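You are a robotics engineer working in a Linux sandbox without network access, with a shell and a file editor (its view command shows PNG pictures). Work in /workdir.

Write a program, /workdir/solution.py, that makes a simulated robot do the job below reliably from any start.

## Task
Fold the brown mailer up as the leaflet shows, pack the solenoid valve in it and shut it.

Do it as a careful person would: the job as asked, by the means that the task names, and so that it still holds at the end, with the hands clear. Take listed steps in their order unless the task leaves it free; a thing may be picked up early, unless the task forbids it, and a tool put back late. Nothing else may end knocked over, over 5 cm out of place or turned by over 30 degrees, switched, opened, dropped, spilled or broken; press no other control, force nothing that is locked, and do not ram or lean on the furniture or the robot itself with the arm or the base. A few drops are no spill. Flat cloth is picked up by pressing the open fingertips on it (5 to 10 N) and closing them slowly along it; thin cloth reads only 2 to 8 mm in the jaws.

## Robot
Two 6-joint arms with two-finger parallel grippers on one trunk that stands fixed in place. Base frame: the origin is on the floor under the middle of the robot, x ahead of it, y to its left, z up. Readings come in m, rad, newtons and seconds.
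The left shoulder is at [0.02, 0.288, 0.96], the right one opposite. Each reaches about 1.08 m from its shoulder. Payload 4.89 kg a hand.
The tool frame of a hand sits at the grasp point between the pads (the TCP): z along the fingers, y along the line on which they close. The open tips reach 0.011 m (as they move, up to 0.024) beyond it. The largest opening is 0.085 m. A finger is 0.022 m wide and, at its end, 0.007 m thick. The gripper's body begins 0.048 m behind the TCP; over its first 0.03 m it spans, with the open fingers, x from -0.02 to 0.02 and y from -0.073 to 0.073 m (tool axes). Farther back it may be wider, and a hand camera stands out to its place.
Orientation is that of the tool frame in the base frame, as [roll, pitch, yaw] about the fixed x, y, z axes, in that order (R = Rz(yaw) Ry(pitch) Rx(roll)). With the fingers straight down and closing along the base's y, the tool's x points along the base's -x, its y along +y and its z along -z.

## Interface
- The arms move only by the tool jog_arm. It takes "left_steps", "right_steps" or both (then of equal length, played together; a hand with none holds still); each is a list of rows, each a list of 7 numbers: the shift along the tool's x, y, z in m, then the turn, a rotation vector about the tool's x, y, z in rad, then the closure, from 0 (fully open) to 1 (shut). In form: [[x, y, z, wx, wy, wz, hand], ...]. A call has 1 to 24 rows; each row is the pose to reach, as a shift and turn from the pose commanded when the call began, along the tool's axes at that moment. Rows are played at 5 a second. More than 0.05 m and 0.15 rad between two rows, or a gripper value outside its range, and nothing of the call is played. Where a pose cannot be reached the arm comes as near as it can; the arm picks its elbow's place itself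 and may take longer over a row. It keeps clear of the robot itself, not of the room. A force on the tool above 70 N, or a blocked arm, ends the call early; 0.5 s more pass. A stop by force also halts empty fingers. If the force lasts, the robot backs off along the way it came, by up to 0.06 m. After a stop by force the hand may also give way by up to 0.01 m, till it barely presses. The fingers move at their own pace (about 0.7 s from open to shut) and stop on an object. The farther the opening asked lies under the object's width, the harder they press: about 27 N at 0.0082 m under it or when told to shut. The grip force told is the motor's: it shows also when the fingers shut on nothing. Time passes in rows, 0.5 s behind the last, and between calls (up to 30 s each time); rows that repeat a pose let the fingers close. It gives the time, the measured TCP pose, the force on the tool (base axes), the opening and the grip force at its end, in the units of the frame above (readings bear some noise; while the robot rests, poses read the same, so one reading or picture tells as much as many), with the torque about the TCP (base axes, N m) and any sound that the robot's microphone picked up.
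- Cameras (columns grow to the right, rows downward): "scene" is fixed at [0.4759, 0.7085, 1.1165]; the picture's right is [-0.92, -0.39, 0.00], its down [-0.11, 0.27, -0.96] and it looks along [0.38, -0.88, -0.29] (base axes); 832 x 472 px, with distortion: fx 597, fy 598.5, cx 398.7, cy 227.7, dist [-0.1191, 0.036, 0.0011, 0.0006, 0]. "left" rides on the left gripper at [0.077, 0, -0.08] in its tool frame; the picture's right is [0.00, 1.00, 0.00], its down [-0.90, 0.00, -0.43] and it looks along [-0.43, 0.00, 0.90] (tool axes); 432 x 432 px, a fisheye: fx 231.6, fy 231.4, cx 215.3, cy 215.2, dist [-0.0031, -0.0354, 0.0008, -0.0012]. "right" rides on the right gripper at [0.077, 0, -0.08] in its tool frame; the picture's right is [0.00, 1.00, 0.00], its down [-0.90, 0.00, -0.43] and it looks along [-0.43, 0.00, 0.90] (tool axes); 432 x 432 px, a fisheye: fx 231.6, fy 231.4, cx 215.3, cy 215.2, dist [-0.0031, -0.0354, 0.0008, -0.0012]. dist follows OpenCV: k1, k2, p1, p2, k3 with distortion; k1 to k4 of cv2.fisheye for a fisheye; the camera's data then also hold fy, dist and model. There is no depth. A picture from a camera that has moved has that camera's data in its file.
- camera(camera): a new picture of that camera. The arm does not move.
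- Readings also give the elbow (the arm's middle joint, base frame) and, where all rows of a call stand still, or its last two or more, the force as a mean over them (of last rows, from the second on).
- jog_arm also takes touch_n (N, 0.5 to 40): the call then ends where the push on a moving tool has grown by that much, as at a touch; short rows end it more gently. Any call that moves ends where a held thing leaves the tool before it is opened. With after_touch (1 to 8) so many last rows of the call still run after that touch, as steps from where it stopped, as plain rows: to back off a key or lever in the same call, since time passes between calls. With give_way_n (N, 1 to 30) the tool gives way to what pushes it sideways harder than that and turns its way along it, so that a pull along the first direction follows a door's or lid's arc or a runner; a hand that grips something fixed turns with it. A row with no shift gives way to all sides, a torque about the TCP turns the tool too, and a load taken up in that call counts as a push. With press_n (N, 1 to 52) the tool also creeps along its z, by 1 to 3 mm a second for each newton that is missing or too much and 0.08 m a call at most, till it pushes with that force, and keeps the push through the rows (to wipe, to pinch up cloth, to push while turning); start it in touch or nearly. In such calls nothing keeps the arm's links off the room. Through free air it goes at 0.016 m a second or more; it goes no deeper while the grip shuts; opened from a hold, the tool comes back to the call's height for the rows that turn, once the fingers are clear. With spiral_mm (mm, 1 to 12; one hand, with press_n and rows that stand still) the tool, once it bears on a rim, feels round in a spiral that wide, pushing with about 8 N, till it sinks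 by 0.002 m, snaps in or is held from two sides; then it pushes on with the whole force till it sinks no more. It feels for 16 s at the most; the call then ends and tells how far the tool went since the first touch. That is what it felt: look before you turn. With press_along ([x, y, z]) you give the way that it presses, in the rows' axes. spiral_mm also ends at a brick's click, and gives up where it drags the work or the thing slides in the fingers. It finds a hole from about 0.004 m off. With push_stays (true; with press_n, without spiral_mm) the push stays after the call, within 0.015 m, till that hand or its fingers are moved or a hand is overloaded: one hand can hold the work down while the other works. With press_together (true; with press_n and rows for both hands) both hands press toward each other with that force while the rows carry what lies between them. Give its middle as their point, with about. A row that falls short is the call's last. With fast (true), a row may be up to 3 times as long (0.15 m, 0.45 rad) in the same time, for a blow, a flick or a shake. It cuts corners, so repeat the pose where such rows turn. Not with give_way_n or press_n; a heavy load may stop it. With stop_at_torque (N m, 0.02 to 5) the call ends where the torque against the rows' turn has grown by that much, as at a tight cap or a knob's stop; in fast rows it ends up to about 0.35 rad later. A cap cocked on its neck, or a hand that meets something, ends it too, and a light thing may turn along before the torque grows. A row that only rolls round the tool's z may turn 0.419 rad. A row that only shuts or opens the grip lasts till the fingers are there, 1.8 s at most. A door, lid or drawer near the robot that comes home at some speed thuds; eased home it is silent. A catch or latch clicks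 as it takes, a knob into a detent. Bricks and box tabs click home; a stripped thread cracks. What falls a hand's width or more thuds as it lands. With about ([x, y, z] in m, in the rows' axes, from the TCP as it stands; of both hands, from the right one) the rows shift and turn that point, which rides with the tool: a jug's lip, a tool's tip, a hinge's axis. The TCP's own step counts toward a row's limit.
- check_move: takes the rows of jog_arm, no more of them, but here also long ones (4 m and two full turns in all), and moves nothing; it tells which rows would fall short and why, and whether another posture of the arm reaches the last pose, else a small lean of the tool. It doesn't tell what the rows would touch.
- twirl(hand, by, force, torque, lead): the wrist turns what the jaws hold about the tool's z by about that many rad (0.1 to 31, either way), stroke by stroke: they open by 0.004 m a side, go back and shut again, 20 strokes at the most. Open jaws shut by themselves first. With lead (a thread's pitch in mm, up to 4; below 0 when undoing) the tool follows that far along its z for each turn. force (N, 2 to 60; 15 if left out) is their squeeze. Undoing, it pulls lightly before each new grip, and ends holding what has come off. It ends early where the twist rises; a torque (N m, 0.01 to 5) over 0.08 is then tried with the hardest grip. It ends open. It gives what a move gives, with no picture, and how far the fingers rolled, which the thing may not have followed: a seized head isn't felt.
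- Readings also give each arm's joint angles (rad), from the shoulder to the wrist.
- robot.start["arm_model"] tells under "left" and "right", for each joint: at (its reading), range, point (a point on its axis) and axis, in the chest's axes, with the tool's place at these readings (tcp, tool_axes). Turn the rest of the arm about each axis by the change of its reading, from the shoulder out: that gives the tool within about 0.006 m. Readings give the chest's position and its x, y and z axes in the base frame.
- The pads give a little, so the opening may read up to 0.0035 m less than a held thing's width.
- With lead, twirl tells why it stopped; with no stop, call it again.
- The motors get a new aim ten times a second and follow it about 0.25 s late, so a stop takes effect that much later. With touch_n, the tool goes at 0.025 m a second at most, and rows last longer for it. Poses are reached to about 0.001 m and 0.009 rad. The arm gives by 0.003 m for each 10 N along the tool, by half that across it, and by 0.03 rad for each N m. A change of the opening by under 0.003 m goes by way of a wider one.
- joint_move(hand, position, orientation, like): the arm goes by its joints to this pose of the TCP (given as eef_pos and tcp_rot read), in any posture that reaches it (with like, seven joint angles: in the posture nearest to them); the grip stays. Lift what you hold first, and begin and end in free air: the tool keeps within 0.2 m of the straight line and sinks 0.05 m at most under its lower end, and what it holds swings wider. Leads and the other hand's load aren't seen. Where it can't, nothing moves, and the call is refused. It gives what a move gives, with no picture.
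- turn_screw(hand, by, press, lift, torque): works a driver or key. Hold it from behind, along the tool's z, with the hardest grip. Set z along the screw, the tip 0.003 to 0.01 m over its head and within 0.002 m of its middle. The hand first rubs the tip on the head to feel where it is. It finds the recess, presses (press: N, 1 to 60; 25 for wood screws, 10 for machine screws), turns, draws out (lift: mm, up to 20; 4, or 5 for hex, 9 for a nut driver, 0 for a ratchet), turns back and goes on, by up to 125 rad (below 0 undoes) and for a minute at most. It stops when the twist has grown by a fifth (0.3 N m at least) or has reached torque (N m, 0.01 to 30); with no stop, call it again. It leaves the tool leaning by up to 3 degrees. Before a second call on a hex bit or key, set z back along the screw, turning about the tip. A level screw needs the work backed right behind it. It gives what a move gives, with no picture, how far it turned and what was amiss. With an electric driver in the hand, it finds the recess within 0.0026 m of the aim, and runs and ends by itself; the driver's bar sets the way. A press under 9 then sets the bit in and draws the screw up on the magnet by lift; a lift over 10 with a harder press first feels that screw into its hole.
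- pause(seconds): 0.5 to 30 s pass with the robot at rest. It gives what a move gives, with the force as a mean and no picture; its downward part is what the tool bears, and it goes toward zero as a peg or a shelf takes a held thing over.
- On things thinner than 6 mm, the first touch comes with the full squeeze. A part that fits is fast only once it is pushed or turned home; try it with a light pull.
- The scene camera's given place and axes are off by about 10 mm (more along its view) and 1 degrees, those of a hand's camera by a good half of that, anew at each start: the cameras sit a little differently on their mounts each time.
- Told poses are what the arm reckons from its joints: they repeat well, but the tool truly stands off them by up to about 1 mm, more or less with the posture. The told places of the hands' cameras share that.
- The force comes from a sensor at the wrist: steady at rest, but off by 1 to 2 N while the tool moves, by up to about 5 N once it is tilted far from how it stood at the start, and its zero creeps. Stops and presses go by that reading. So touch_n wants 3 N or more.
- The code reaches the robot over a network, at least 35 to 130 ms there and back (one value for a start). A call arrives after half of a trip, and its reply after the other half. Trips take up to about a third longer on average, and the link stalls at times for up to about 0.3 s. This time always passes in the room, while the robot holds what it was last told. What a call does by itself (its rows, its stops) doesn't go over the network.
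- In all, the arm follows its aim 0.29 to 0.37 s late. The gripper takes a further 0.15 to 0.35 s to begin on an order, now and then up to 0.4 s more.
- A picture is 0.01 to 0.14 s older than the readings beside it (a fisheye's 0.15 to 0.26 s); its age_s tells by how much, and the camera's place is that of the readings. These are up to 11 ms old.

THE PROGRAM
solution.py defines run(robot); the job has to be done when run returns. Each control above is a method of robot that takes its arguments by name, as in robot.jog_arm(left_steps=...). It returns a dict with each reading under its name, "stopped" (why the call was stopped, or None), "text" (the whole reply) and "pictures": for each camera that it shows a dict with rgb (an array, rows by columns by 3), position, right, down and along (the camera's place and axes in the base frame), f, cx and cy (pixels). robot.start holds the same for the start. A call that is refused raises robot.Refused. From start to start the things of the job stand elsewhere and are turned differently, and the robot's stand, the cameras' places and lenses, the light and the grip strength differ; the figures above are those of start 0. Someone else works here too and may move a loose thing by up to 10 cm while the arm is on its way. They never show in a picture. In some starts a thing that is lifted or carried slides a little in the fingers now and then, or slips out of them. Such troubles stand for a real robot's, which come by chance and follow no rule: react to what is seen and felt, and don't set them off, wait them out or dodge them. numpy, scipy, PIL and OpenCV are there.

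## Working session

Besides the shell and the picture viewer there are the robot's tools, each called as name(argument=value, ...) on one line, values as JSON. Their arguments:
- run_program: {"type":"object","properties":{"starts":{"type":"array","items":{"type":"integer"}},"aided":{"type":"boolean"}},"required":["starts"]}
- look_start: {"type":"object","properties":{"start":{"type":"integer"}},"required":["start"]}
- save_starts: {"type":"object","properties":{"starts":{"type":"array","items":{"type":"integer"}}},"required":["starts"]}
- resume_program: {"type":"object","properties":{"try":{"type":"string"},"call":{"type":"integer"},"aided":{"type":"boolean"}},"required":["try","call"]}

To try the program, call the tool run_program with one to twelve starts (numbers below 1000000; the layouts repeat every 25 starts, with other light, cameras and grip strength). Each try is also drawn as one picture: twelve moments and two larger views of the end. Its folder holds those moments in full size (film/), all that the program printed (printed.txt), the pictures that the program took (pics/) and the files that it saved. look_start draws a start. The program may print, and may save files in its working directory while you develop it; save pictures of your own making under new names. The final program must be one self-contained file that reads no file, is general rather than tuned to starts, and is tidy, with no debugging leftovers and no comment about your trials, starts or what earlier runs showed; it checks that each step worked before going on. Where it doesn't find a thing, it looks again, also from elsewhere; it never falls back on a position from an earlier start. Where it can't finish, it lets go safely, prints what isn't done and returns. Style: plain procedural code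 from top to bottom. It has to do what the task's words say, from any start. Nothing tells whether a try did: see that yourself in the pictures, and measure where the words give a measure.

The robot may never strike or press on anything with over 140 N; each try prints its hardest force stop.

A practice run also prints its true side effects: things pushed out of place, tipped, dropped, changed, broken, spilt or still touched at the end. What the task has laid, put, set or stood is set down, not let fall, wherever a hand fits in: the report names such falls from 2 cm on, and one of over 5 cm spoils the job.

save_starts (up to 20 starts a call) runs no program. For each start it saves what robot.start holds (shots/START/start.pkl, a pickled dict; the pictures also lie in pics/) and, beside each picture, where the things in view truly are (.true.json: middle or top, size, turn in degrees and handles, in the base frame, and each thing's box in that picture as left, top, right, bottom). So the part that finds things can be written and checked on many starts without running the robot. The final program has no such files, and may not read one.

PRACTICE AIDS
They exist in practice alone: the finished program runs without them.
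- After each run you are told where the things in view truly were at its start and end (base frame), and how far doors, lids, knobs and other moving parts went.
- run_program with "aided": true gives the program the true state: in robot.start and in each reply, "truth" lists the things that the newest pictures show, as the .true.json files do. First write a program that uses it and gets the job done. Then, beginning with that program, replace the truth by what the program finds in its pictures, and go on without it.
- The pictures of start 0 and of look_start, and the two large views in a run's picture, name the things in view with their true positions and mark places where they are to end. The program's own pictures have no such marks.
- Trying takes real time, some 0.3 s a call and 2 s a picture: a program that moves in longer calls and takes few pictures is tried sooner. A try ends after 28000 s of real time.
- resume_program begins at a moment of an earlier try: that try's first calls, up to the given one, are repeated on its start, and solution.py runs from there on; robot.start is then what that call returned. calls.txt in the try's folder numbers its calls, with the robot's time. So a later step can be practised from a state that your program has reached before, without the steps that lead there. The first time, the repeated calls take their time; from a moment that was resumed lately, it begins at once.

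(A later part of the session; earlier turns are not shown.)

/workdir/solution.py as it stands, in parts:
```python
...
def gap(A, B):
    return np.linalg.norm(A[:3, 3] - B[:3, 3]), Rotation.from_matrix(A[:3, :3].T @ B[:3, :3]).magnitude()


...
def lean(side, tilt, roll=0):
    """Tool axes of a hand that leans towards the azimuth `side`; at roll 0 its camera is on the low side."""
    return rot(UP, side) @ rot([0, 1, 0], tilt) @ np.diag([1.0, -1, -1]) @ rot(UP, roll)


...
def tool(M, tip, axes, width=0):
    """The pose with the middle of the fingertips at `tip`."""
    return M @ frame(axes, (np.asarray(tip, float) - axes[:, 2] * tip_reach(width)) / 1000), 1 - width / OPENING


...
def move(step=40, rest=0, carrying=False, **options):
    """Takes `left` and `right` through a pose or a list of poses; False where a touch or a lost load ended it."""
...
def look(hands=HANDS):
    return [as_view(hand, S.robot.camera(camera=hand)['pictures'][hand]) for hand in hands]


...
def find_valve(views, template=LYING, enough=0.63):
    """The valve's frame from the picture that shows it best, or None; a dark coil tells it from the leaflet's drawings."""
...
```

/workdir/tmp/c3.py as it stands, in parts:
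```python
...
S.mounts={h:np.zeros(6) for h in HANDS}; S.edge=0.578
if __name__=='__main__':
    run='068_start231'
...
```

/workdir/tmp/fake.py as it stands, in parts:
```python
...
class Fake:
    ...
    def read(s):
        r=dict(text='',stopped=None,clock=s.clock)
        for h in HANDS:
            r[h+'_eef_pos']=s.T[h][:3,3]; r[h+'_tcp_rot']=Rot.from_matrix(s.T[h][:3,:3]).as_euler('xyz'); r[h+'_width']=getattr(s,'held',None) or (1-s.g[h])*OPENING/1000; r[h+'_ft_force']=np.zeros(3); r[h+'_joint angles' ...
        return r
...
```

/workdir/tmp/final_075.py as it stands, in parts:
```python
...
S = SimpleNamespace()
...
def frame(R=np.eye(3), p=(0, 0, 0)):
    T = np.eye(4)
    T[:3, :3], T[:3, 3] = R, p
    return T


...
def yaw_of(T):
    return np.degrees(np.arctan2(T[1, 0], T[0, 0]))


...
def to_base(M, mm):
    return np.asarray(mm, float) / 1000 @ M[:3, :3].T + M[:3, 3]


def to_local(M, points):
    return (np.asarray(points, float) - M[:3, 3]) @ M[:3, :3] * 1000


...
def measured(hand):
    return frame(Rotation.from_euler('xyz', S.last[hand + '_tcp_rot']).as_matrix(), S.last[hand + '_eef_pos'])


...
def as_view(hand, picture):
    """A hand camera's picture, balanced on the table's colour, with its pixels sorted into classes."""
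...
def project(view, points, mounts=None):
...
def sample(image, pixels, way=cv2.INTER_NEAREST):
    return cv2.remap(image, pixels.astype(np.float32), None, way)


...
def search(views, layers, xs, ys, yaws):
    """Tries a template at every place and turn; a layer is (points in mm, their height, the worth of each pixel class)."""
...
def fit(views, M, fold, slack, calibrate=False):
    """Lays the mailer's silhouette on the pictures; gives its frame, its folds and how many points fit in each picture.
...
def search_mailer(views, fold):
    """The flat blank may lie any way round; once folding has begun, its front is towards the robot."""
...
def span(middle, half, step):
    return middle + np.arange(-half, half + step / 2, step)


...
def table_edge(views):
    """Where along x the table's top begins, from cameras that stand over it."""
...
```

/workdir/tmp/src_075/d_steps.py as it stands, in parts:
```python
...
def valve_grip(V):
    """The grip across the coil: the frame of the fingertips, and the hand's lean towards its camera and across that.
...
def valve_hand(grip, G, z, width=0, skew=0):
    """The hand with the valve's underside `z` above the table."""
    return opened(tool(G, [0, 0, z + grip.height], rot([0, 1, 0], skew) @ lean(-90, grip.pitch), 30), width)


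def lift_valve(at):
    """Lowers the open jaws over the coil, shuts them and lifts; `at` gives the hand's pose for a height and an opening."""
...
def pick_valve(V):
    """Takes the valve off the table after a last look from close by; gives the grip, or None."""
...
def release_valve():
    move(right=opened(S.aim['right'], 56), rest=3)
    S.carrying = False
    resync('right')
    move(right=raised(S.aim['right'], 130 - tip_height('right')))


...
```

View /workdir/tmp/f262.png

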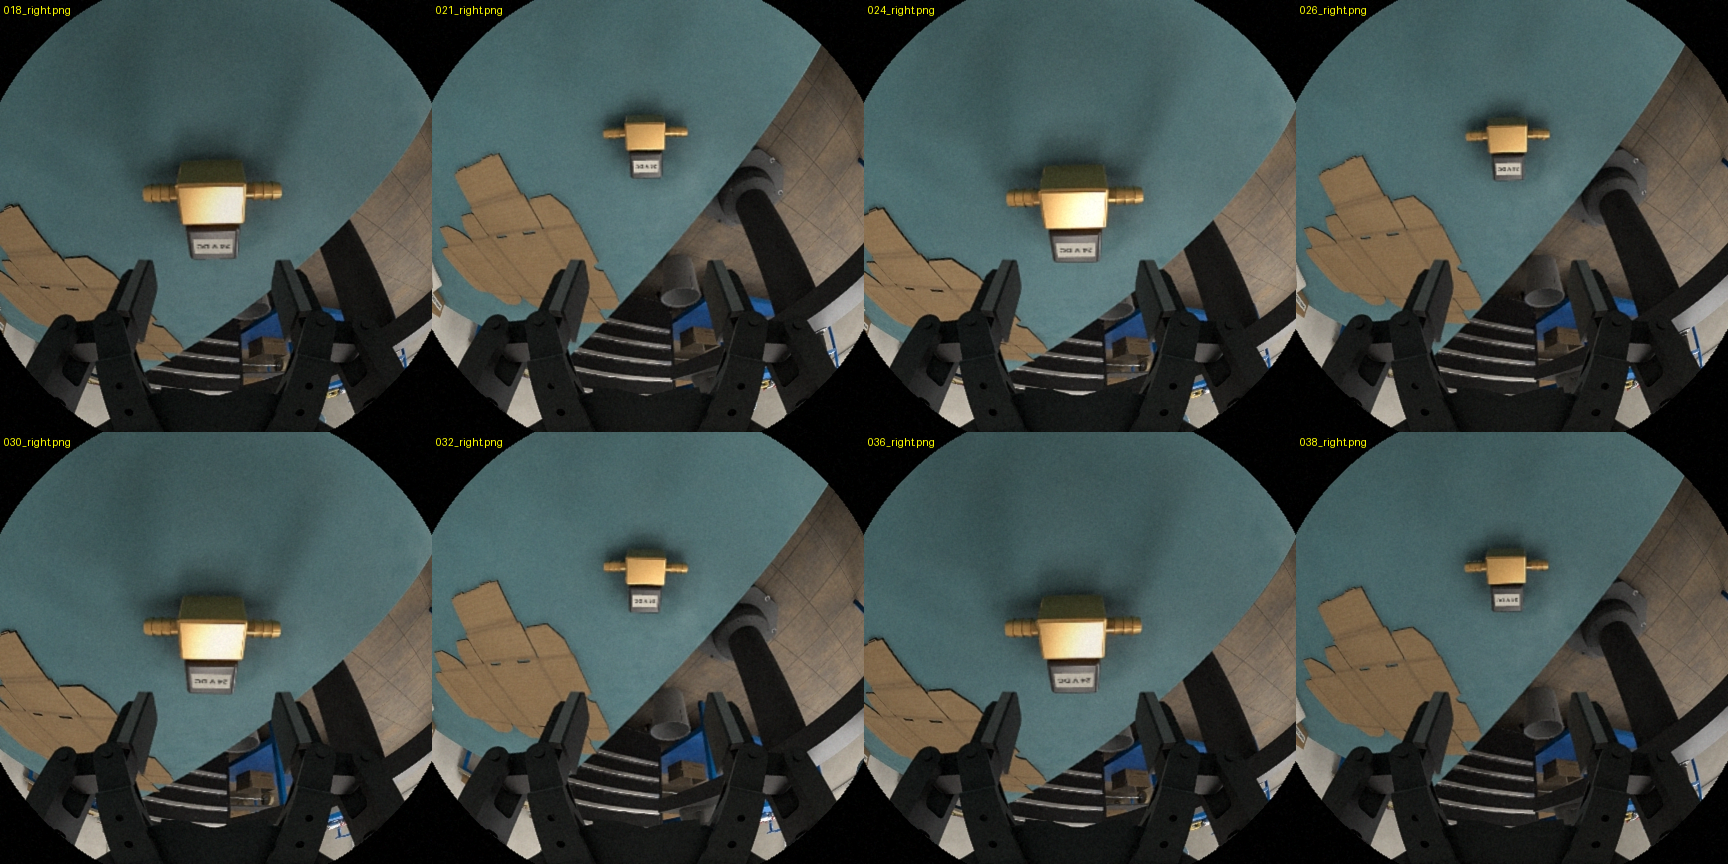

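```bash
cd /workdir && cat runs/079_start262/pics/018_right.json | head -50 | tr -d '\n ' ; echo; ls tmp/*.py | head -60; cat final.py
```

```text
{"position":[0.7173,-0.3251,0.8607],"right":[-0.8925,-0.4511,-0.0024],"down":[-0.3438,0.6767,0.6511],"along":[-0.2921,0.5819,-0.759],"f":231.6,"cx":215.3,"cy":215.2,"fy":231.4,"dist":[-0.0031,-0.0354,0.0008,-0.0012],"model":"fisheye","age_s":0.201}
tmp/a.py
tmp/c1.py
tmp/c10.py
tmp/c2.py
tmp/c3.py
tmp/c4.py
tmp/c5.py
tmp/c6.py
tmp/c7.py
tmp/c8.py
tmp/c9.py
tmp/col.py
tmp/e3.py
tmp/edge.py
tmp/edges.py
tmp/f1.py
tmp/f2.py
tmp/f3.py
tmp/f4.py
tmp/f5.py
tmp/fake.py
tmp/final_059.py
tmp/final_068.py
tmp/final_072.py
tmp/final_075.py
tmp/l2.py
tmp/lay.py
tmp/q1.py
tmp/q2.py
tmp/r0.py
tmp/r1.py
tmp/r2.py
tmp/r3.py
tmp/r4.py
tmp/rec.py
tmp/sol_045.py
tmp/t.py
tmp/t1.py
tmp/t2.py
tmp/top.py
tmp/v.py
tmp/v0.py
tmp/v1.py
tmp/v2.py
tmp/v3.py
"""Builds the final solution.py from src/ without the development aids."""
import ast, re, builtins
text = ''.join(open(f'src/{n}.py').read() for n in ('a_motion', 'b_model', 'c_vision', 'd_steps', 'e_run'))
lines = [l for l in text.split('\n') if not re.match(r'\s*(show\(|note\(\)|log\(|compare\(|keep\()', l)]
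text = '\n'.join(lines)
old = '''    views = []
    for hand in hands:
        reply = S.robot.camera(camera=hand)
        views.append(as_view(hand, reply['pictures'][hand]))
    return views
'''
assert old in text
text = text.replace(old, "    return [as_view(hand, S.robot.camera(camera=hand)['pictures'][hand]) for hand in hands]\n")
open('solution.py', 'w').write(text)
tree = ast.parse(text)
defined = {n.name for n in tree.body if isinstance(n, (ast.FunctionDef, ast.ClassDef))}
for n in tree.body:
    if isinstance(n, ast.Assign):
        defined |= {m.id for t in n.targets for m in ast.walk(t) if isinstance(m, ast.Name)}
used = {n.id for n in ast.walk(tree) if isinstance(n, ast.Name) and isinstance(n.ctx, ast.Load)}
print('unused:', defined - used - {'run'})
for f in tree.body:
    if isinstance(f, ast.FunctionDef):
        stored = {n.id for n in ast.walk(f) if isinstance(n, ast.Name) and isinstance(n.ctx, ast.Store)} | {a.arg for a in ast.walk(f) if isinstance(a, ast.arg)}
        loaded = {n.id for n in ast.walk(f) if isinstance(n, ast.Name) and isinstance(n.ctx, ast.Load)}
        inner = {n.name for n in ast.walk(f) if isinstance(n, ast.FunctionDef)} | {n.name for n in ast.walk(f) if isinstance(n, ast.ExceptHandler)}
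        if stored - loaded - {'_'}:
            print('unused in', f.name, stored - loaded - {'_'})
        unknown = loaded - stored - inner - defined - set(dir(builtins)) - {'np', 'cv2', 're', 'Rotation', 'SimpleNamespace'}
        if unknown:
            print('unknown in', f.name, unknown)
print(len(text.split('\n')), 'lines')
```

```bash
cd /workdir && nproc && cat > tmp/close.py <<'E'
"""Offline: scores of the valve search on the pictures of past runs."""
import sys, glob, json, os, pickle, importlib.util
import numpy as np
from PIL import Image
from multiprocessing import Pool
import cv2
cv2.setNumThreads(1)
def load(path='/workdir/tmp/final_075.py'):
    spec = importlib.util.spec_from_file_location('sol', path); m = importlib.util.module_from_spec(spec); spec.loader.exec_module(m); return m
a = np.arctan2(0.43, 0.90)
CAM = np.eye(4); CAM[:3, :3] = np.column_stack([[0, 1, 0], [-np.cos(a), 0, -np.sin(a)], [-np.sin(a), 0, np.cos(a)]]); CAM[:3, 3] = [0.077, 0, -0.08]
def view(m, f, width):
    hand = f.split('_')[-1][:-4]
    p = json.load(open(f[:-4] + '.json')); p['rgb'] = np.array(Image.open(f).convert('RGB'))
    C = m.frame(np.column_stack([p[k] for k in ('right', 'down', 'along')]), p['position'])
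    T = C @ np.linalg.inv(CAM)
    m.S.last = {hand + '_tcp_rot': m.Rotation.from_matrix(T[:3, :3]).as_euler('xyz'), hand + '_eef_pos': T[:3, 3], hand + '_width': width / 1000}
    v = m.as_view(hand, p); v.T = T; v.file = f
    return v
def hand_pics(d):
    return sorted(f for f in glob.glob(d + '/pics/*.png') if 'scene' not in f)
def bearings(m, d):
    cache = d + '/bearings.pkl'
    if not os.path.exists(cache):
        fs = hand_pics(d)
        m.S.mounts = {h: np.zeros(6) for h in m.HANDS}
        first = [view(m, f, 85) for f in fs[:2]]
        _, M = m.search_mailer(first, {}); M, _, _ = m.fit(first, M, {}, {})
        views = [view(m, f, 0) for f in fs[2:10]]
        M, _, counts = m.fit(views, M, {}, {}, calibrate=True)
        pickle.dump((m.S.mounts, m.table_edge(views), counts), open(cache, 'wb'))
    m.S.mounts, m.S.edge, counts = pickle.load(open(cache, 'rb'))
def measure(m, v, template=None):
    template = template or m.LYING
    coil, height, _ = template[0]
    _, V = m.search([v], template, np.arange(m.S.edge, 1.08, 0.003), np.arange(-0.7, 0.45, 0.003), range(0, 360, 15))
    score, V = m.search([v], template, m.span(V[0, 3], 0.008, 0.001), m.span(V[1, 3], 0.008, 0.001), m.span(m.yaw_of(V), 18, 3))
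    b = m.sample(v.bright, m.project(v, m.to_base(V, np.insert(coil, 2, height, 1)[None])))
    return score, V, np.percentile(b, [5, 10, 25, 50])
def job(d):
    m = load(); bearings(m, d); out = []
    if m.S.edge is None: return out
    for f in hand_pics(d)[10:]:
        p = json.load(open(f[:-4] + '.json'))
        if f.endswith('right.png') and p['position'][2] < 0.885 and p['along'][2] < -0.55:
            v = view(m, f, 62)
            if -v.T[2, 2] < 0.88: continue
            s, V, b = measure(m, v)
            out.append((f, round(float(s), 2), b.round().tolist(), (m.to_local(v.T, V[:3, 3])).round().tolist(), V[:2, 3].round(3).tolist(), round(m.yaw_of(V))))
    return out
if __name__ == '__main__':
    ds = sorted(sum((glob.glob(f'/workdir/runs/{r}_start*') for r in sys.argv[1:]), []))
    with Pool(os.cpu_count()) as P:
        res = sum(P.map(job, ds, 1), [])
    pickle.dump(res, open('/workdir/tmp/close.pkl', 'wb'))
    print(len(res), 'close looks')
    print('lowest scores'); [print(r[0][14:], *r[1:]) for r in sorted(res, key=lambda r: r[1])[:10]]
    print('brightest coils'); [print(r[0][14:], *r[1:]) for r in sorted(res, key=lambda r: -r[2][2])[:16]]
E
ls -d runs/0[5-7]*_start2* | sed 's/_start.*//' | uniq -c; OMP_NUM_THREADS=1 timeout 550 python3 tmp/close.py 059 060 068 072 075 079
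```

```text
2
     12 runs/059
     12 runs/060
      1 runs/061
      1 runs/062
      1 runs/063
      1 runs/064
      1 runs/065
      1 runs/066
      1 runs/067
     12 runs/068
      1 runs/069
      1 runs/070
      1 runs/071
     12 runs/072
      1 runs/073
      1 runs/074
     12 runs/075
      1 runs/076
      1 runs/077
      1 runs/078
     12 runs/079
119 close looks
lowest scores
075_start249/pics/203_right.png 0.24 [34.0, 36.0, 38.0, 47.0] [-34.0, 54.0, 76.0] [0.749, -0.285] -21
075_start258/pics/192_right.png 0.28 [37.0, 38.0, 39.0, 41.0] [-26.0, 49.0, 72.0] [0.788, -0.285] -138
060_start219/pics/181_right.png 0.33 [37.0, 39.0, 52.0, 64.0] [-14.0, 41.0, 69.0] [0.863, -0.163] -129
068_start231/pics/191_right.png 0.37 [39.0, 40.0, 43.0, 66.0] [-32.0, 34.0, 74.0] [0.967, -0.18] 180
059_start200/pics/195_right.png 0.51 [37.0, 37.0, 39.0, 58.0] [-5.0, 41.0, 68.0] [0.74, -0.294] -90
079_start262/pics/030_right.png 0.69 [56.0, 60.0, 111.0, 141.0] [22.0, -1.0, 60.0] [0.679, -0.248] 27
079_start262/pics/024_right.png 0.71 [57.0, 63.0, 106.0, 130.0] [21.0, -1.0, 60.0] [0.679, -0.247] 30
060_start212/pics/018_right.png 0.72 [55.0, 59.0, 109.0, 147.0] [23.0, 1.0, 60.0] [0.68, -0.247] 27
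079_start262/pics/018_right.png 0.72 [56.0, 58.0, 109.0, 132.0] [25.0, 0.0, 59.0] [0.679, -0.248] 27
068_start225/pics/018_right.png 0.73 [60.0, 65.0, 106.0, 139.0] [22.0, 4.0, 60.0] [0.726, -0.235] 24
brightest coils
079_start262/pics/036_right.png 0.73 [61.0, 66.0, 112.0, 132.0] [22.0, -1.0, 60.0] [0.678, -0.248] 27
079_start262/pics/030_right.png 0.69 [56.0, 60.0, 111.0, 141.0] [22.0, -1.0, 60.0] [0.679, -0.248] 27
060_start212/pics/018_right.png 0.72 [55.0, 59.0, 109.0, 147.0] [23.0, 1.0, 60.0] [0.68, -0.247] 27
079_start262/pics/018_right.png 0.72 [56.0, 58.0, 109.0, 132.0] [25.0, 0.0, 59.0] [0.679, -0.248] 27
068_start225/pics/018_right.png 0.73 [60.0, 65.0, 106.0, 139.0] [22.0, 4.0, 60.0] [0.726, -0.235] 24
079_start262/pics/024_right.png 0.71 [57.0, 63.0, 106.0, 130.0] [21.0, -1.0, 60.0] [0.679, -0.247] 30
072_start240/pics/018_right.png 0.91 [45.0, 51.0, 99.0, 118.0] [24.0, 1.0, 60.0] [0.92, -0.313] 33
059_start200/pics/018_right.png 0.84 [47.0, 57.0, 94.0, 116.0] [23.0, 3.0, 60.0] [0.728, -0.234] 24
079_start265/pics/021_right.png 0.88 [44.0, 61.0, 93.0, 108.0] [22.0, -2.0, 60.0] [0.919, -0.312] 33
075_start250/pics/018_right.png 0.86 [50.0, 62.0, 88.0, 105.0] [24.0, 2.0, 60.0] [0.727, -0.234] 24
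059_start205/pics/018_right.png 0.77 [46.0, 62.0, 85.0, 100.0] [2.0, -2.0, 65.0] [0.852, -0.204] -156
060_start215/pics/018_right.png 0.91 [46.0, 54.0, 82.0, 108.0] [25.0, -3.0, 59.0] [0.919, -0.31] 33
068_start230/pics/018_right.png 0.77 [46.0, 58.0, 80.0, 106.0] [2.0, -2.0, 65.0] [0.854, -0.206] -156
075_start255/pics/018_right.png 0.78 [49.0, 61.0, 80.0, 104.0] [0.0, 1.0, 66.0] [0.852, -0.205] -153
072_start243/pics/188_right.png 0.84 [46.0, 54.0, 71.0, 93.0] [1.0, 0.0, 66.0] [0.727, -0.348] -165
068_start235/pics/018_right.png 0.82 [66.0, 66.0, 70.0, 87.0] [2.0, 0.0, 64.0] [0.851, -0.308] 87
```

```bash
cd /workdir && cat > tmp/far.py <<'E'
import sys; sys.path.insert(0, '/workdir/tmp')
from close import *
close = pickle.load(open('/workdir/tmp/close.pkl', 'rb'))
def job(d):
    m = load(); bearings(m, d); out = []
    mine = [c for c in close if c[0].startswith(d + '/')]
    if m.S.edge is None or not mine: return out
    fs = hand_pics(d)
    last = fs.index(mine[-1][0]) if int(os.path.basename(mine[-1][0])[:3]) > 100 else 10
    chosen = fs[2:10] + [f for f in fs[max(10, last - 4):last + 3]]
    places = np.array([c[4] for c in mine])
    for f in chosen:
        if any(f == c[0] for c in mine): continue
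        v = view(m, f, 0)
        for name, t in (('L', m.LYING), ('S', m.STANDING)):
            s, V, b = measure(m, v, t)
            out.append((f[14:], name, round(float(s), 2), b.round().tolist(), V[:2, 3].round(3).tolist(), round(float(np.linalg.norm(places - V[:2, 3], axis=1).min()), 3)))
    return out
if __name__ == '__main__':
    ds = sorted(sum((glob.glob(f'/workdir/runs/{r}_start*') for r in sys.argv[1:]), []))
    with Pool(2) as P:
        res = sum(P.map(job, ds, 1), [])
    pickle.dump(res, open('/workdir/tmp/far.pkl', 'wb'))
    print(len(res))
E
time OMP_NUM_THREADS=1 python3 tmp/far.py 059 060 068 072 075 079
```

```text
1988
real	2m24.993s
user	4m25.041s
sys	0m19.369s
```

```bash
cd /workdir && python3 - <<'E'
import pickle, numpy as np
res=pickle.load(open('tmp/far.pkl','rb')); close=pickle.load(open('tmp/close.pkl','rb'))
L=[r for r in res if r[1]=='L']; St=[r for r in res if r[1]=='S']
true=[r for r in L if r[5]<0.02 and r[2]>0.5]
print('true far',len(true), 'max of percentiles 5,10,25,50', np.max([r[3] for r in true],0))
for r in sorted(true,key=lambda r:-r[3][1])[:6]: print('  ',r)
c=[r for r in close if r[1]>0.5]; print('close max',np.max([r[2] for r in c],0))
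false=[r for r in L if r[5]>0.12 and r[2]>0.45]
print('false lying',len(false))
for r in sorted(false,key=lambda r:r[3][1])[:22]: print('  ',r)
fs=[r for r in St if r[2]>0.62]
print('standing hits',len(fs))
for r in sorted(fs,key=lambda r:-r[2])[:12]: print('  ',r)
E
```

```text
true far 331 max of percentiles 5,10,25,50 [ 83.  86.  97. 117.]
   ('068_start230/pics/013_left.png', 'L', 0.66, [83.0, 86.0, 97.0, 111.0], [0.852, -0.202], 0.005)
   ('060_start221/pics/013_left.png', 'L', 0.71, [79.0, 85.0, 93.0, 115.0], [0.969, -0.105], 0.003)
   ('060_start213/pics/013_left.png', 'L', 0.63, [80.0, 84.0, 94.0, 110.0], [0.67, -0.233], 0.006)
   ('072_start238/pics/013_left.png', 'L', 0.68, [77.0, 81.0, 93.0, 109.0], [0.671, -0.231], 0.008)
   ('059_start201/pics/013_left.png', 'L', 0.67, [77.0, 80.0, 88.0, 116.0], [0.801, -0.369], 0.004)
   ('068_start228/pics/002_left.png', 'L', 0.61, [76.0, 79.0, 86.0, 108.0], [0.833, -0.331], 0.005)
close max [ 66.  66. 112. 147.]
false lying 167
   ('072_start245/pics/002_left.png', 'L', 0.48, [19.0, 21.0, 48.0, 96.0], [0.806, 0.205], 0.428)
   ('059_start206/pics/002_left.png', 'L', 0.46, [23.0, 24.0, 68.0, 85.0], [0.815, 0.192], 0.427)
   ('068_start231/pics/002_left.png', 'L', 0.47, [24.0, 26.0, 43.0, 89.0], [0.816, 0.193], 0.402)
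   ('075_start256/pics/002_left.png', 'L', 0.48, [25.0, 27.0, 83.0, 118.0], [0.813, 0.191], 0.427)
   ('075_start253/pics/002_left.png', 'L', 0.47, [28.0, 30.0, 115.0, 128.0], [0.826, 0.174], 0.507)
   ('060_start219/pics/219_left.png', 'L', 0.48, [34.0, 39.0, 45.0, 54.0], [0.64, 0.053], 0.31)
   ('060_start215/pics/249_left.png', 'L', 0.49, [39.0, 41.0, 48.0, 69.0], [0.73, -0.003], 0.361)
   ('068_start229/pics/239_left.png', 'L', 0.5, [38.0, 41.0, 49.0, 64.0], [0.686, 0.0], 0.388)
   ('059_start205/pics/217_left.png', 'L', 0.46, [37.0, 42.0, 48.0, 59.0], [0.628, 0.003], 0.305)
   ('060_start218/pics/208_left.png', 'L', 0.5, [37.0, 42.0, 48.0, 62.0], [0.625, -0.001], 0.362)
   ('068_start234/pics/211_left.png', 'L', 0.46, [40.0, 42.0, 48.0, 73.0], [0.626, -0.002], 0.555)
   ('079_start263/pics/216_left.png', 'L', 0.51, [38.0, 42.0, 46.0, 76.0], [0.625, -0.004], 0.238)
   ('072_start236/pics/246_left.png', 'L', 0.47, [42.0, 43.0, 50.0, 72.0], [0.63, -0.001], 0.321)
   ('072_start243/pics/203_left.png', 'L', 0.52, [42.0, 43.0, 49.0, 68.0], [0.628, -0.002], 0.36)
   ('075_start252/pics/200_left.png', 'L', 0.46, [40.0, 43.0, 48.0, 77.0], [0.733, -0.002], 0.323)
   ('060_start221/pics/216_left.png', 'L', 0.5, [39.0, 44.0, 52.0, 73.0], [0.631, 0.0], 0.357)
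   ('072_start237/pics/213_left.png', 'L', 0.48, [42.0, 44.0, 50.0, 70.0], [0.632, -0.004], 0.326)
   ('072_start247/pics/222_left.png', 'L', 0.5, [41.0, 44.0, 50.0, 79.0], [0.633, -0.001], 0.358)
   ('079_start267/pics/219_left.png', 'L', 0.53, [41.0, 44.0, 47.0, 78.0], [0.627, 0.0], 0.344)
   ('059_start201/pics/204_left.png', 'L', 0.52, [42.0, 45.0, 54.0, 74.0], [0.679, -0.006], 0.385)
   ('059_start202/pics/201_left.png', 'L', 0.51, [43.0, 45.0, 52.0, 77.0], [0.724, -0.004], 0.327)
   ('059_start210/pics/217_left.png', 'L', 0.46, [42.0, 45.0, 51.0, 84.0], [0.632, -0.003], 0.375)
standing hits 54
   ('072_start242/pics/013_left.png', 'S', 0.73, [39.0, 40.0, 49.0, 69.0], [0.739, -0.279], 0.043)
   ('060_start223/pics/013_left.png', 'S', 0.72, [38.0, 46.0, 65.0, 82.0], [0.793, -0.243], 0.042)
   ('059_start200/pics/013_left.png', 'S', 0.71, [34.0, 36.0, 44.0, 61.0], [0.719, -0.184], 0.051)
   ('060_start217/pics/013_left.png', 'S', 0.71, [44.0, 46.0, 61.0, 87.0], [0.739, -0.283], 0.039)
   ('075_start248/pics/013_left.png', 'S', 0.7, [32.0, 38.0, 57.0, 73.0], [0.793, -0.243], 0.043)
   ('059_start200/pics/014_right.png', 'S', 0.69, [54.0, 58.0, 65.0, 81.0], [0.719, -0.214], 0.022)
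   ('059_start209/pics/208_right.png', 'S', 0.69, [38.0, 39.0, 45.0, 59.0], [0.961, -0.5], 0.054)
   ('060_start218/pics/009_left.png', 'S', 0.69, [140.0, 158.0, 170.0, 178.0], [1.0, 0.017], 0.457)
   ('068_start225/pics/014_right.png', 'S', 0.69, [53.0, 55.0, 62.0, 81.0], [0.72, -0.214], 0.022)
   ('075_start250/pics/014_right.png', 'S', 0.69, [57.0, 58.0, 64.0, 88.0], [0.717, -0.213], 0.023)
   ('079_start267/pics/013_left.png', 'S', 0.69, [38.0, 39.0, 46.0, 69.0], [0.741, -0.279], 0.043)
   ('059_start210/pics/013_left.png', 'S', 0.68, [34.0, 36.0, 55.0, 64.0], [0.824, -0.277], 0.04)
```

```bash
cd /workdir && python3 - <<'E'
import pickle, numpy as np
res=pickle.load(open('tmp/far.pkl','rb'))
for kind,lim in (('L',0.55),('S',0.6)):
    false=[r for r in res if r[1]==kind and r[5]>0.12 and r[2]>lim]
    print(kind,'false hits above',lim,len(false))
    for r in sorted(false,key=lambda r:r[3][1])[:9]: print('  ',r)
    print('  highest'); 
    for r in sorted(false,key=lambda r:-r[2])[:5]: print('  ',r)
false=[r for r in res if r[1]=='L' and r[5]>0.12 and r[2]>0.45 and r[4][0]>0.93]
print('leaflet', len(false), np.min([r[3] for r in false],0))
for r in sorted(false,key=lambda r:r[3][1])[:8]: print('  ',r)
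E
grep -n "shade" src/*.py
```

```text
L false hits above 0.55 9
   ('060_start214/pics/195_left.png', 'L', 0.57, [42.0, 45.0, 51.0, 83.0], [0.628, -0.003], 0.29)
   ('060_start213/pics/217_left.png', 'L', 0.57, [46.0, 48.0, 53.0, 86.0], [0.628, -0.005], 0.237)
   ('059_start208/pics/210_left.png', 'L', 0.57, [47.0, 49.0, 53.0, 76.0], [0.675, -0.002], 0.241)
   ('059_start205/pics/013_left.png', 'L', 0.57, [83.0, 88.0, 111.0, 157.0], [1.052, -0.084], 0.233)
   ('060_start216/pics/007_right.png', 'L', 0.57, [99.0, 107.0, 127.0, 158.0], [1.067, -0.161], 0.339)
   ('075_start255/pics/013_left.png', 'L', 0.6, [103.0, 115.0, 134.0, 162.0], [1.051, -0.044], 0.256)
   ('075_start256/pics/007_right.png', 'L', 0.58, [117.0, 130.0, 148.0, 188.0], [1.069, -0.009], 0.247)
   ('068_start231/pics/007_right.png', 'L', 0.58, [105.0, 132.0, 161.0, 203.0], [1.078, -0.011], 0.197)
   ('079_start268/pics/013_left.png', 'L', 0.56, [151.0, 162.0, 168.0, 181.0], [1.046, -0.056], 0.435)
  highest
   ('075_start255/pics/013_left.png', 'L', 0.6, [103.0, 115.0, 134.0, 162.0], [1.051, -0.044], 0.256)
   ('068_start231/pics/007_right.png', 'L', 0.58, [105.0, 132.0, 161.0, 203.0], [1.078, -0.011], 0.197)
   ('075_start256/pics/007_right.png', 'L', 0.58, [117.0, 130.0, 148.0, 188.0], [1.069, -0.009], 0.247)
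   ('059_start205/pics/013_left.png', 'L', 0.57, [83.0, 88.0, 111.0, 157.0], [1.052, -0.084], 0.233)
   ('059_start208/pics/210_left.png', 'L', 0.57, [47.0, 49.0, 53.0, 76.0], [0.675, -0.002], 0.241)
S false hits above 0.6 36
   ('079_start261/pics/006_left.png', 'S', 0.61, [90.0, 96.0, 104.0, 139.0], [0.984, 0.156], 0.377)
   ('072_start238/pics/007_right.png', 'S', 0.63, [94.0, 104.0, 132.0, 175.0], [1.004, 0.141], 0.507)
   ('072_start246/pics/006_left.png', 'S', 0.61, [94.0, 104.0, 132.0, 153.0], [1.01, 0.136], 0.249)
   ('072_start243/pics/007_right.png', 'S', 0.62, [89.0, 105.0, 134.0, 159.0], [1.008, 0.063], 0.498)
   ('072_start243/pics/006_left.png', 'S', 0.65, [100.0, 109.0, 135.0, 161.0], [1.001, 0.063], 0.494)
   ('079_start271/pics/010_right.png', 'S', 0.62, [97.0, 112.0, 150.0, 167.0], [1.014, 0.118], 0.226)
   ('060_start218/pics/011_right.png', 'S', 0.66, [88.0, 113.0, 138.0, 159.0], [1.005, 0.041], 0.48)
   ('072_start243/pics/010_right.png', 'S', 0.65, [101.0, 114.0, 145.0, 178.0], [1.008, 0.052], 0.489)
   ('072_start246/pics/007_right.png', 'S', 0.61, [94.0, 114.0, 149.0, 166.0], [1.014, 0.105], 0.219)
  highest
   ('060_start218/pics/009_left.png', 'S', 0.69, [140.0, 158.0, 170.0, 178.0], [1.0, 0.017], 0.457)
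   ('060_start221/pics/010_right.png', 'S', 0.67, [96.0, 124.0, 161.0, 172.0], [1.013, 0.107], 0.218)
   ('072_start246/pics/009_left.png', 'S', 0.67, [114.0, 128.0, 155.0, 160.0], [1.014, 0.109], 0.223)
   ('079_start268/pics/009_left.png', 'S', 0.67, [111.0, 125.0, 161.0, 171.0], [1.001, 0.026], 0.467)
   ('060_start218/pics/011_right.png', 'S', 0.66, [88.0, 113.0, 138.0, 159.0], [1.005, 0.041], 0.48)
leaflet 103 [ 77.  82.  95. 121.]
   ('072_start247/pics/009_left.png', 'L', 0.52, [78.0, 82.0, 95.0, 145.0], [1.053, -0.037], 0.353)
   ('060_start212/pics/006_left.png', 'L', 0.5, [80.0, 83.0, 103.0, 144.0], [1.053, 0.033], 0.466)
   ('072_start237/pics/009_left.png', 'L', 0.52, [78.0, 83.0, 102.0, 158.0], [1.052, 0.041], 0.498)
   ('059_start210/pics/009_left.png', 'L', 0.52, [78.0, 84.0, 100.0, 150.0], [1.048, -0.131], 0.266)
   ('079_start269/pics/010_right.png', 'L', 0.52, [77.0, 84.0, 113.0, 152.0], [1.018, -0.053], 0.217)
   ('072_start245/pics/007_right.png', 'L', 0.52, [82.0, 85.0, 108.0, 156.0], [1.042, 0.019], 0.322)
   ('060_start222/pics/006_left.png', 'L', 0.52, [81.0, 86.0, 105.0, 151.0], [1.049, -0.023], 0.363)
   ('059_start205/pics/013_left.png', 'L', 0.57, [83.0, 88.0, 111.0, 157.0], [1.052, -0.084], 0.233)
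src/c_vision.py:207:        shade = np.percentile(sample(view.bright, project(view, to_base(V, np.insert(coil, 2, height, 1)[None]))), 25)
src/c_vision.py:208:        log('valve score %.2f shade %.0f' % (score, shade))
src/c_vision.py:209:        if score > enough and shade < 100:
```

```bash
cd /workdir && grep -n -A18 "^def pick_valve" src/d_steps.py
```

```text
286:def pick_valve(V):
287-    """Takes the valve off the table after a last look from close by; gives the grip, or None."""
288-    at = lambda z, width=62: valve_hand(grip, grip.frame, z, width, grip.skew)
289-    for _ in range(4):
290-        grip = valve_grip(V)
291-        move(right=[at(130), at(35)], rest=2)
292-        V, before = find_valve(look(['right']), enough=0.5), V
293-        if V is not None and gap(V, before)[0] < 0.012 and gap(V, before)[1] < 0.2:
294-            grip = valve_grip(V)
295-            return grip if lift_valve(at) else None
296-        move(right=at(130))
297-        if V is None:
298-            break
299-    return None
300-
301-
302-def release_valve():
303-    move(right=opened(S.aim['right'], 56), rest=3)
304-    S.carrying = False
```

```bash
cd /workdir && python3 - <<'E'
p='src/d_steps.py'; t=open(p).read()
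old=t[t.index('def pick_valve(V):'):t.index('def release_valve():')]
new='''def pick_valve(V):
    """Takes the valve off the table after a last look from close by, or else from higher up; gives the grip, or None."""
    at = lambda z, width=62: valve_hand(grip, grip.frame, z, width, grip.skew)
    for _ in range(4):
        grip, before = valve_grip(V), V
        move(right=[at(130), at(35)], rest=2)
        V = find_valve(look(['right']), enough=0.5)
        if V is None:
            move(right=at(130), rest=1)
            V = find_valve(look(['right']))
            if V is None or gap(V, before)[0] > 0.025:
                break
        if gap(V, before)[0] < 0.012 and gap(V, before)[1] < 0.2:
            grip = valve_grip(V)
            return grip if lift_valve(at) else None
        move(right=at(130))
    return None


'''
open(p,'w').write(t.replace(old,new))
E
python3 final.py && diff solution.py tmp/final_075.py
```

```text
unused: set()
1164 lines
746c746
<     """Takes the valve off the table after a last look from close by, or else from higher up; gives the grip, or None."""
---
>     """Takes the valve off the table after a last look from close by; gives the grip, or None."""
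749c749
<         grip, before = valve_grip(V), V
---
>         grip = valve_grip(V)
751,757c751,752
<         V = find_valve(look(['right']), enough=0.5)
<         if V is None:
<             move(right=at(130), rest=1)
<             V = find_valve(look(['right']))
<             if V is None or gap(V, before)[0] > 0.025:
<                 break
<         if gap(V, before)[0] < 0.012 and gap(V, before)[1] < 0.2:
---
>         V, before = find_valve(look(['right']), enough=0.5), V
>         if V is not None and gap(V, before)[0] < 0.012 and gap(V, before)[1] < 0.2:
760a756,757
>         if V is None:
>             break
```

run_program(starts=[262])

```text
start 262: the program ran to its end; ended at 501 s after 242 calls; force stops 0; side effects: none; picture: runs/080_start262/film.png
truly, at the start (base frame, m): brown mailer middle [0.741, 0.023, 0.741], turned -53.0 degrees; solenoid valve middle [0.68, -0.246, 0.753], turned 28.0 degrees; brown mailer inside top [0.744, 0.025, 0.743], turned -53.0 degrees; brown mailer left inner wall middle [0.63, 0.167, 0.741], turned to 0.0 degrees (shut 90.0, open 0.0); brown mailer left wall top middle [0.648, 0.143, 0.741], turned to 0.0 degrees (shut 90.0, open 0.0); brown mailer left outer wall middle [0.667, 0.119, 0.741], turned to -0.0 degrees (shut 90.0, open 0.0); brown mailer left back ear middle [0.735, 0.161, 0.741], turned to 0.0 degrees (shut 90.0, open 0.0); brown mailer left lid wing middle [0.807, 0.202, 0.741], turned to 0.0 degrees (shut 90.0, open 0.0); brown mailer left front ear middle [0.608, 0.064, 0.741], turned to -0.0 degrees (shut 90.0, open 0.0); brown mailer back wall middle [0.805, 0.072, 0.741], turned to -0.0 degrees (shut 90.0, open 0.0); brown mailer lid middle [0.869, 0.121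, 0.741], turned to -0.0 degrees (shut 90.0, open 0.0); brown mailer front wall middle [0.676, -0.027, 0.741], turned to 0.0 degrees (shut 90.0, open 0.0); brown mailer right front ear middle [0.746, -0.116, 0.741], turned to -0.0 degrees (shut 90.0, open 0.0); brown mailer tuck flap middle [0.929, 0.167, 0.741], turned to -0.0 degrees (shut 90.0, open 0.0); brown mailer right inner wall middle [0.851, -0.122, 0.741], turned to 0.0 degrees (shut 90.0, open 0.0); brown mailer right wall top middle [0.833, -0.098, 0.741], turned to 0.0 degrees (shut 90.0, open 0.0)
truly, at the end (base frame, m): brown mailer left wall top middle [0.653, 0.094, 0.796], turned to 90.5 degrees (shut 90.0, open 0.0); brown mailer right wall top middle [0.659, -0.086, 0.797], turned to 88.0 degrees (shut 90.0, open 0.0); brown mailer left outer wall middle [0.653, 0.097, 0.769], turned to 89.5 degrees (shut 90.0, open 0.0); brown mailer right outer wall middle [0.659, -0.09, 0.769], turned to 89.5 degrees (shut 90.0, open 0.0); brown mailer left inner wall middle [0.653, 0.09, 0.769], turned to 88.7 degrees (shut 90.0, open 0.0); brown mailer right inner wall middle [0.659, -0.083, 0.77], turned to 91.3 degrees (shut 90.0, open 0.0); brown mailer lid middle [0.657, 0.004, 0.794], turned to 91.1 degrees (shut 90.0, open 0.0); brown mailer front wall middle [0.602, 0.002, 0.769], turned to 88.5 degrees (shut 90.0, open 0.0)
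truly, parts that move: brown mailer left inner wall turns from 90 (shut) to 0 (open) degrees: 0 at the start, -0.1 to 106.7 on the way, 88.7 at the end; brown mailer left wall top turns from 90 (shut) to 0 (open) degrees: 0 at the start, 0 to 99.3 on the way, 90.5 at the end; brown mailer left outer wall turns from 90 (shut) to 0 (open) degrees: -0 at the start, -0 to 90.5 on the way, 89.5 at the end; brown mailer left back ear turns from 90 (shut) to 0 (open) degrees: 0 at the start, -0.9 to 154.7 on the way, 89.5 at the end; brown mailer left lid wing turns from 90 (shut) to 0 (open) degrees: 0 at the start, 0 to 164.9 on the way, 95.4 at the end; brown mailer left front ear turns from 90 (shut) to 0 (open) degrees: -0 at the start, -0 to 155.4 on the way, 89.5 at the end; brown mailer back wall turns from 90 (shut) to 0 (open) degrees: -0 at the start, -0.6 to 134.7 on the way, 91.4 at the end; brown mailer lid turns from 90 (shut) to 0 (open) degrees: -0 at the start, -10.7 to 91.1 on the way, 91.1 at the end
The mailer is folded, packed and shut.
```

```bash
cd /workdir && sed -i '207s/\[None\]))), 25)/[None]))), 10)/' src/c_vision.py && sed -n 207p src/c_vision.py && python3 final.py && cp solution.py tmp/final_081.py && rm -rf tmp/src_081 && cp -r src tmp/src_081 && md5sum solution.py
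cat > tmp/margins.py <<'E'
import sys; sys.path.insert(0, '/workdir/tmp')
from close import *
from collections import defaultdict
res = pickle.load(open('tmp/far.pkl', 'rb'))
best = defaultdict(float)
for r in res:
    n = int(os.path.basename(r[0])[:3])
    if r[1] == 'L' and n <= 14: best[r[0].split('/')[0]] = max(best[r[0].split('/')[0]], r[2] * (r[5] < 0.12))
print('best first score, lowest runs:', sorted((round(v, 2), k) for k, v in best.items())[:5])
m = load('/workdir/solution.py'); counts = []
for d in sorted(sum((glob.glob(f'/workdir/runs/{r}_start*') for r in ('059', '060', '068', '072', '075', '079')), [])):
    bearings(m, d)
    for f in hand_pics(d):
        j = json.load(open(f[:-4] + '.json')); a, pos = j['along'], j['position']
        if f.endswith('right.png') and a[2] < -0.55 and a[0] > 0.6 and abs(a[1]) < 0.25 and 0.90 < pos[2] < 0.96 and int(os.path.basename(f)[:3]) > 120:
            v = view(m, f, 62)
            M = v.T @ np.linalg.inv(m.tool(np.eye(4), [0, 15, 130], m.lean(-90, 22), 62)[0])
            if abs(M[2, 3] - m.TABLE) > 0.004 or M[2, 2] < 0.999: continue
            inside = np.moveaxis(np.mgrid[-90:91, -46:47, 28:29], 0, -1)[:, :, 0]
            counts.append((int((abs(m.sample(v.warm, m.project(v, m.to_base(M, inside))) - 0.07) < 0.1).sum()), f.split('/')[3] + '/' + os.path.basename(f)[:3]))
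counts.sort(); print(len(counts), 'looks into box; lowest', counts[:12], 'highest', counts[-2:])
E
python3 tmp/margins.py; python3 sheet.py 079 | cut -c1-75
```

```text
        shade = np.percentile(sample(view.bright, project(view, to_base(V, np.insert(coil, 2, height, 1)[None]))), 10)
unused: set()
1164 lines
ecf6f7e382a665408d07f42d21f13d66  solution.py
best first score, lowest runs: [(0.8, '068_start224'), (0.81, '075_start249'), (0.84, '059_start209'), (0.85, '059_start206'), (0.85, '060_start218')]
77 looks into box; lowest [(0, '059_start200/201'), (0, '059_start211/236'), (0, '060_start219/188'), (0, '068_start231/197'), (0, '068_start231/228'), (0, '075_start249/209'), (0, '075_start258/199'), (658, '060_start220/201'), (700, '059_start207/201'), (701, '059_start200/223'), (713, '079_start270/208'), (716, '060_start212/214')] highest [(912, '075_start259/213'), (921, '072_start242/221')]
runs/079_start260 ['221'] The mailer is folded, packed and shut.
runs/079_start261 ['238'] The mailer is folded, packed and shut.
runs/079_start262 [] tting the lid (the valve could not be moved out of the
runs/079_start263 ['219'] The mailer is folded, packed and shut.
runs/079_start264 ['198'] The mailer is folded, packed and shut.
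runs/079_start265 ['247'] The mailer is folded, packed and shut.
runs/079_start266 ['200'] The mailer is folded, packed and shut.
runs/079_start267 ['223'] The mailer is folded, packed and shut.
runs/079_start268 ['198'] The mailer is folded, packed and shut.
runs/079_start269 ['211'] The mailer is folded, packed and shut.
runs/079_start270 ['208'] The mailer is folded, packed and shut.
runs/079_start271 ['212'] The mailer is folded, packed and shut.
```

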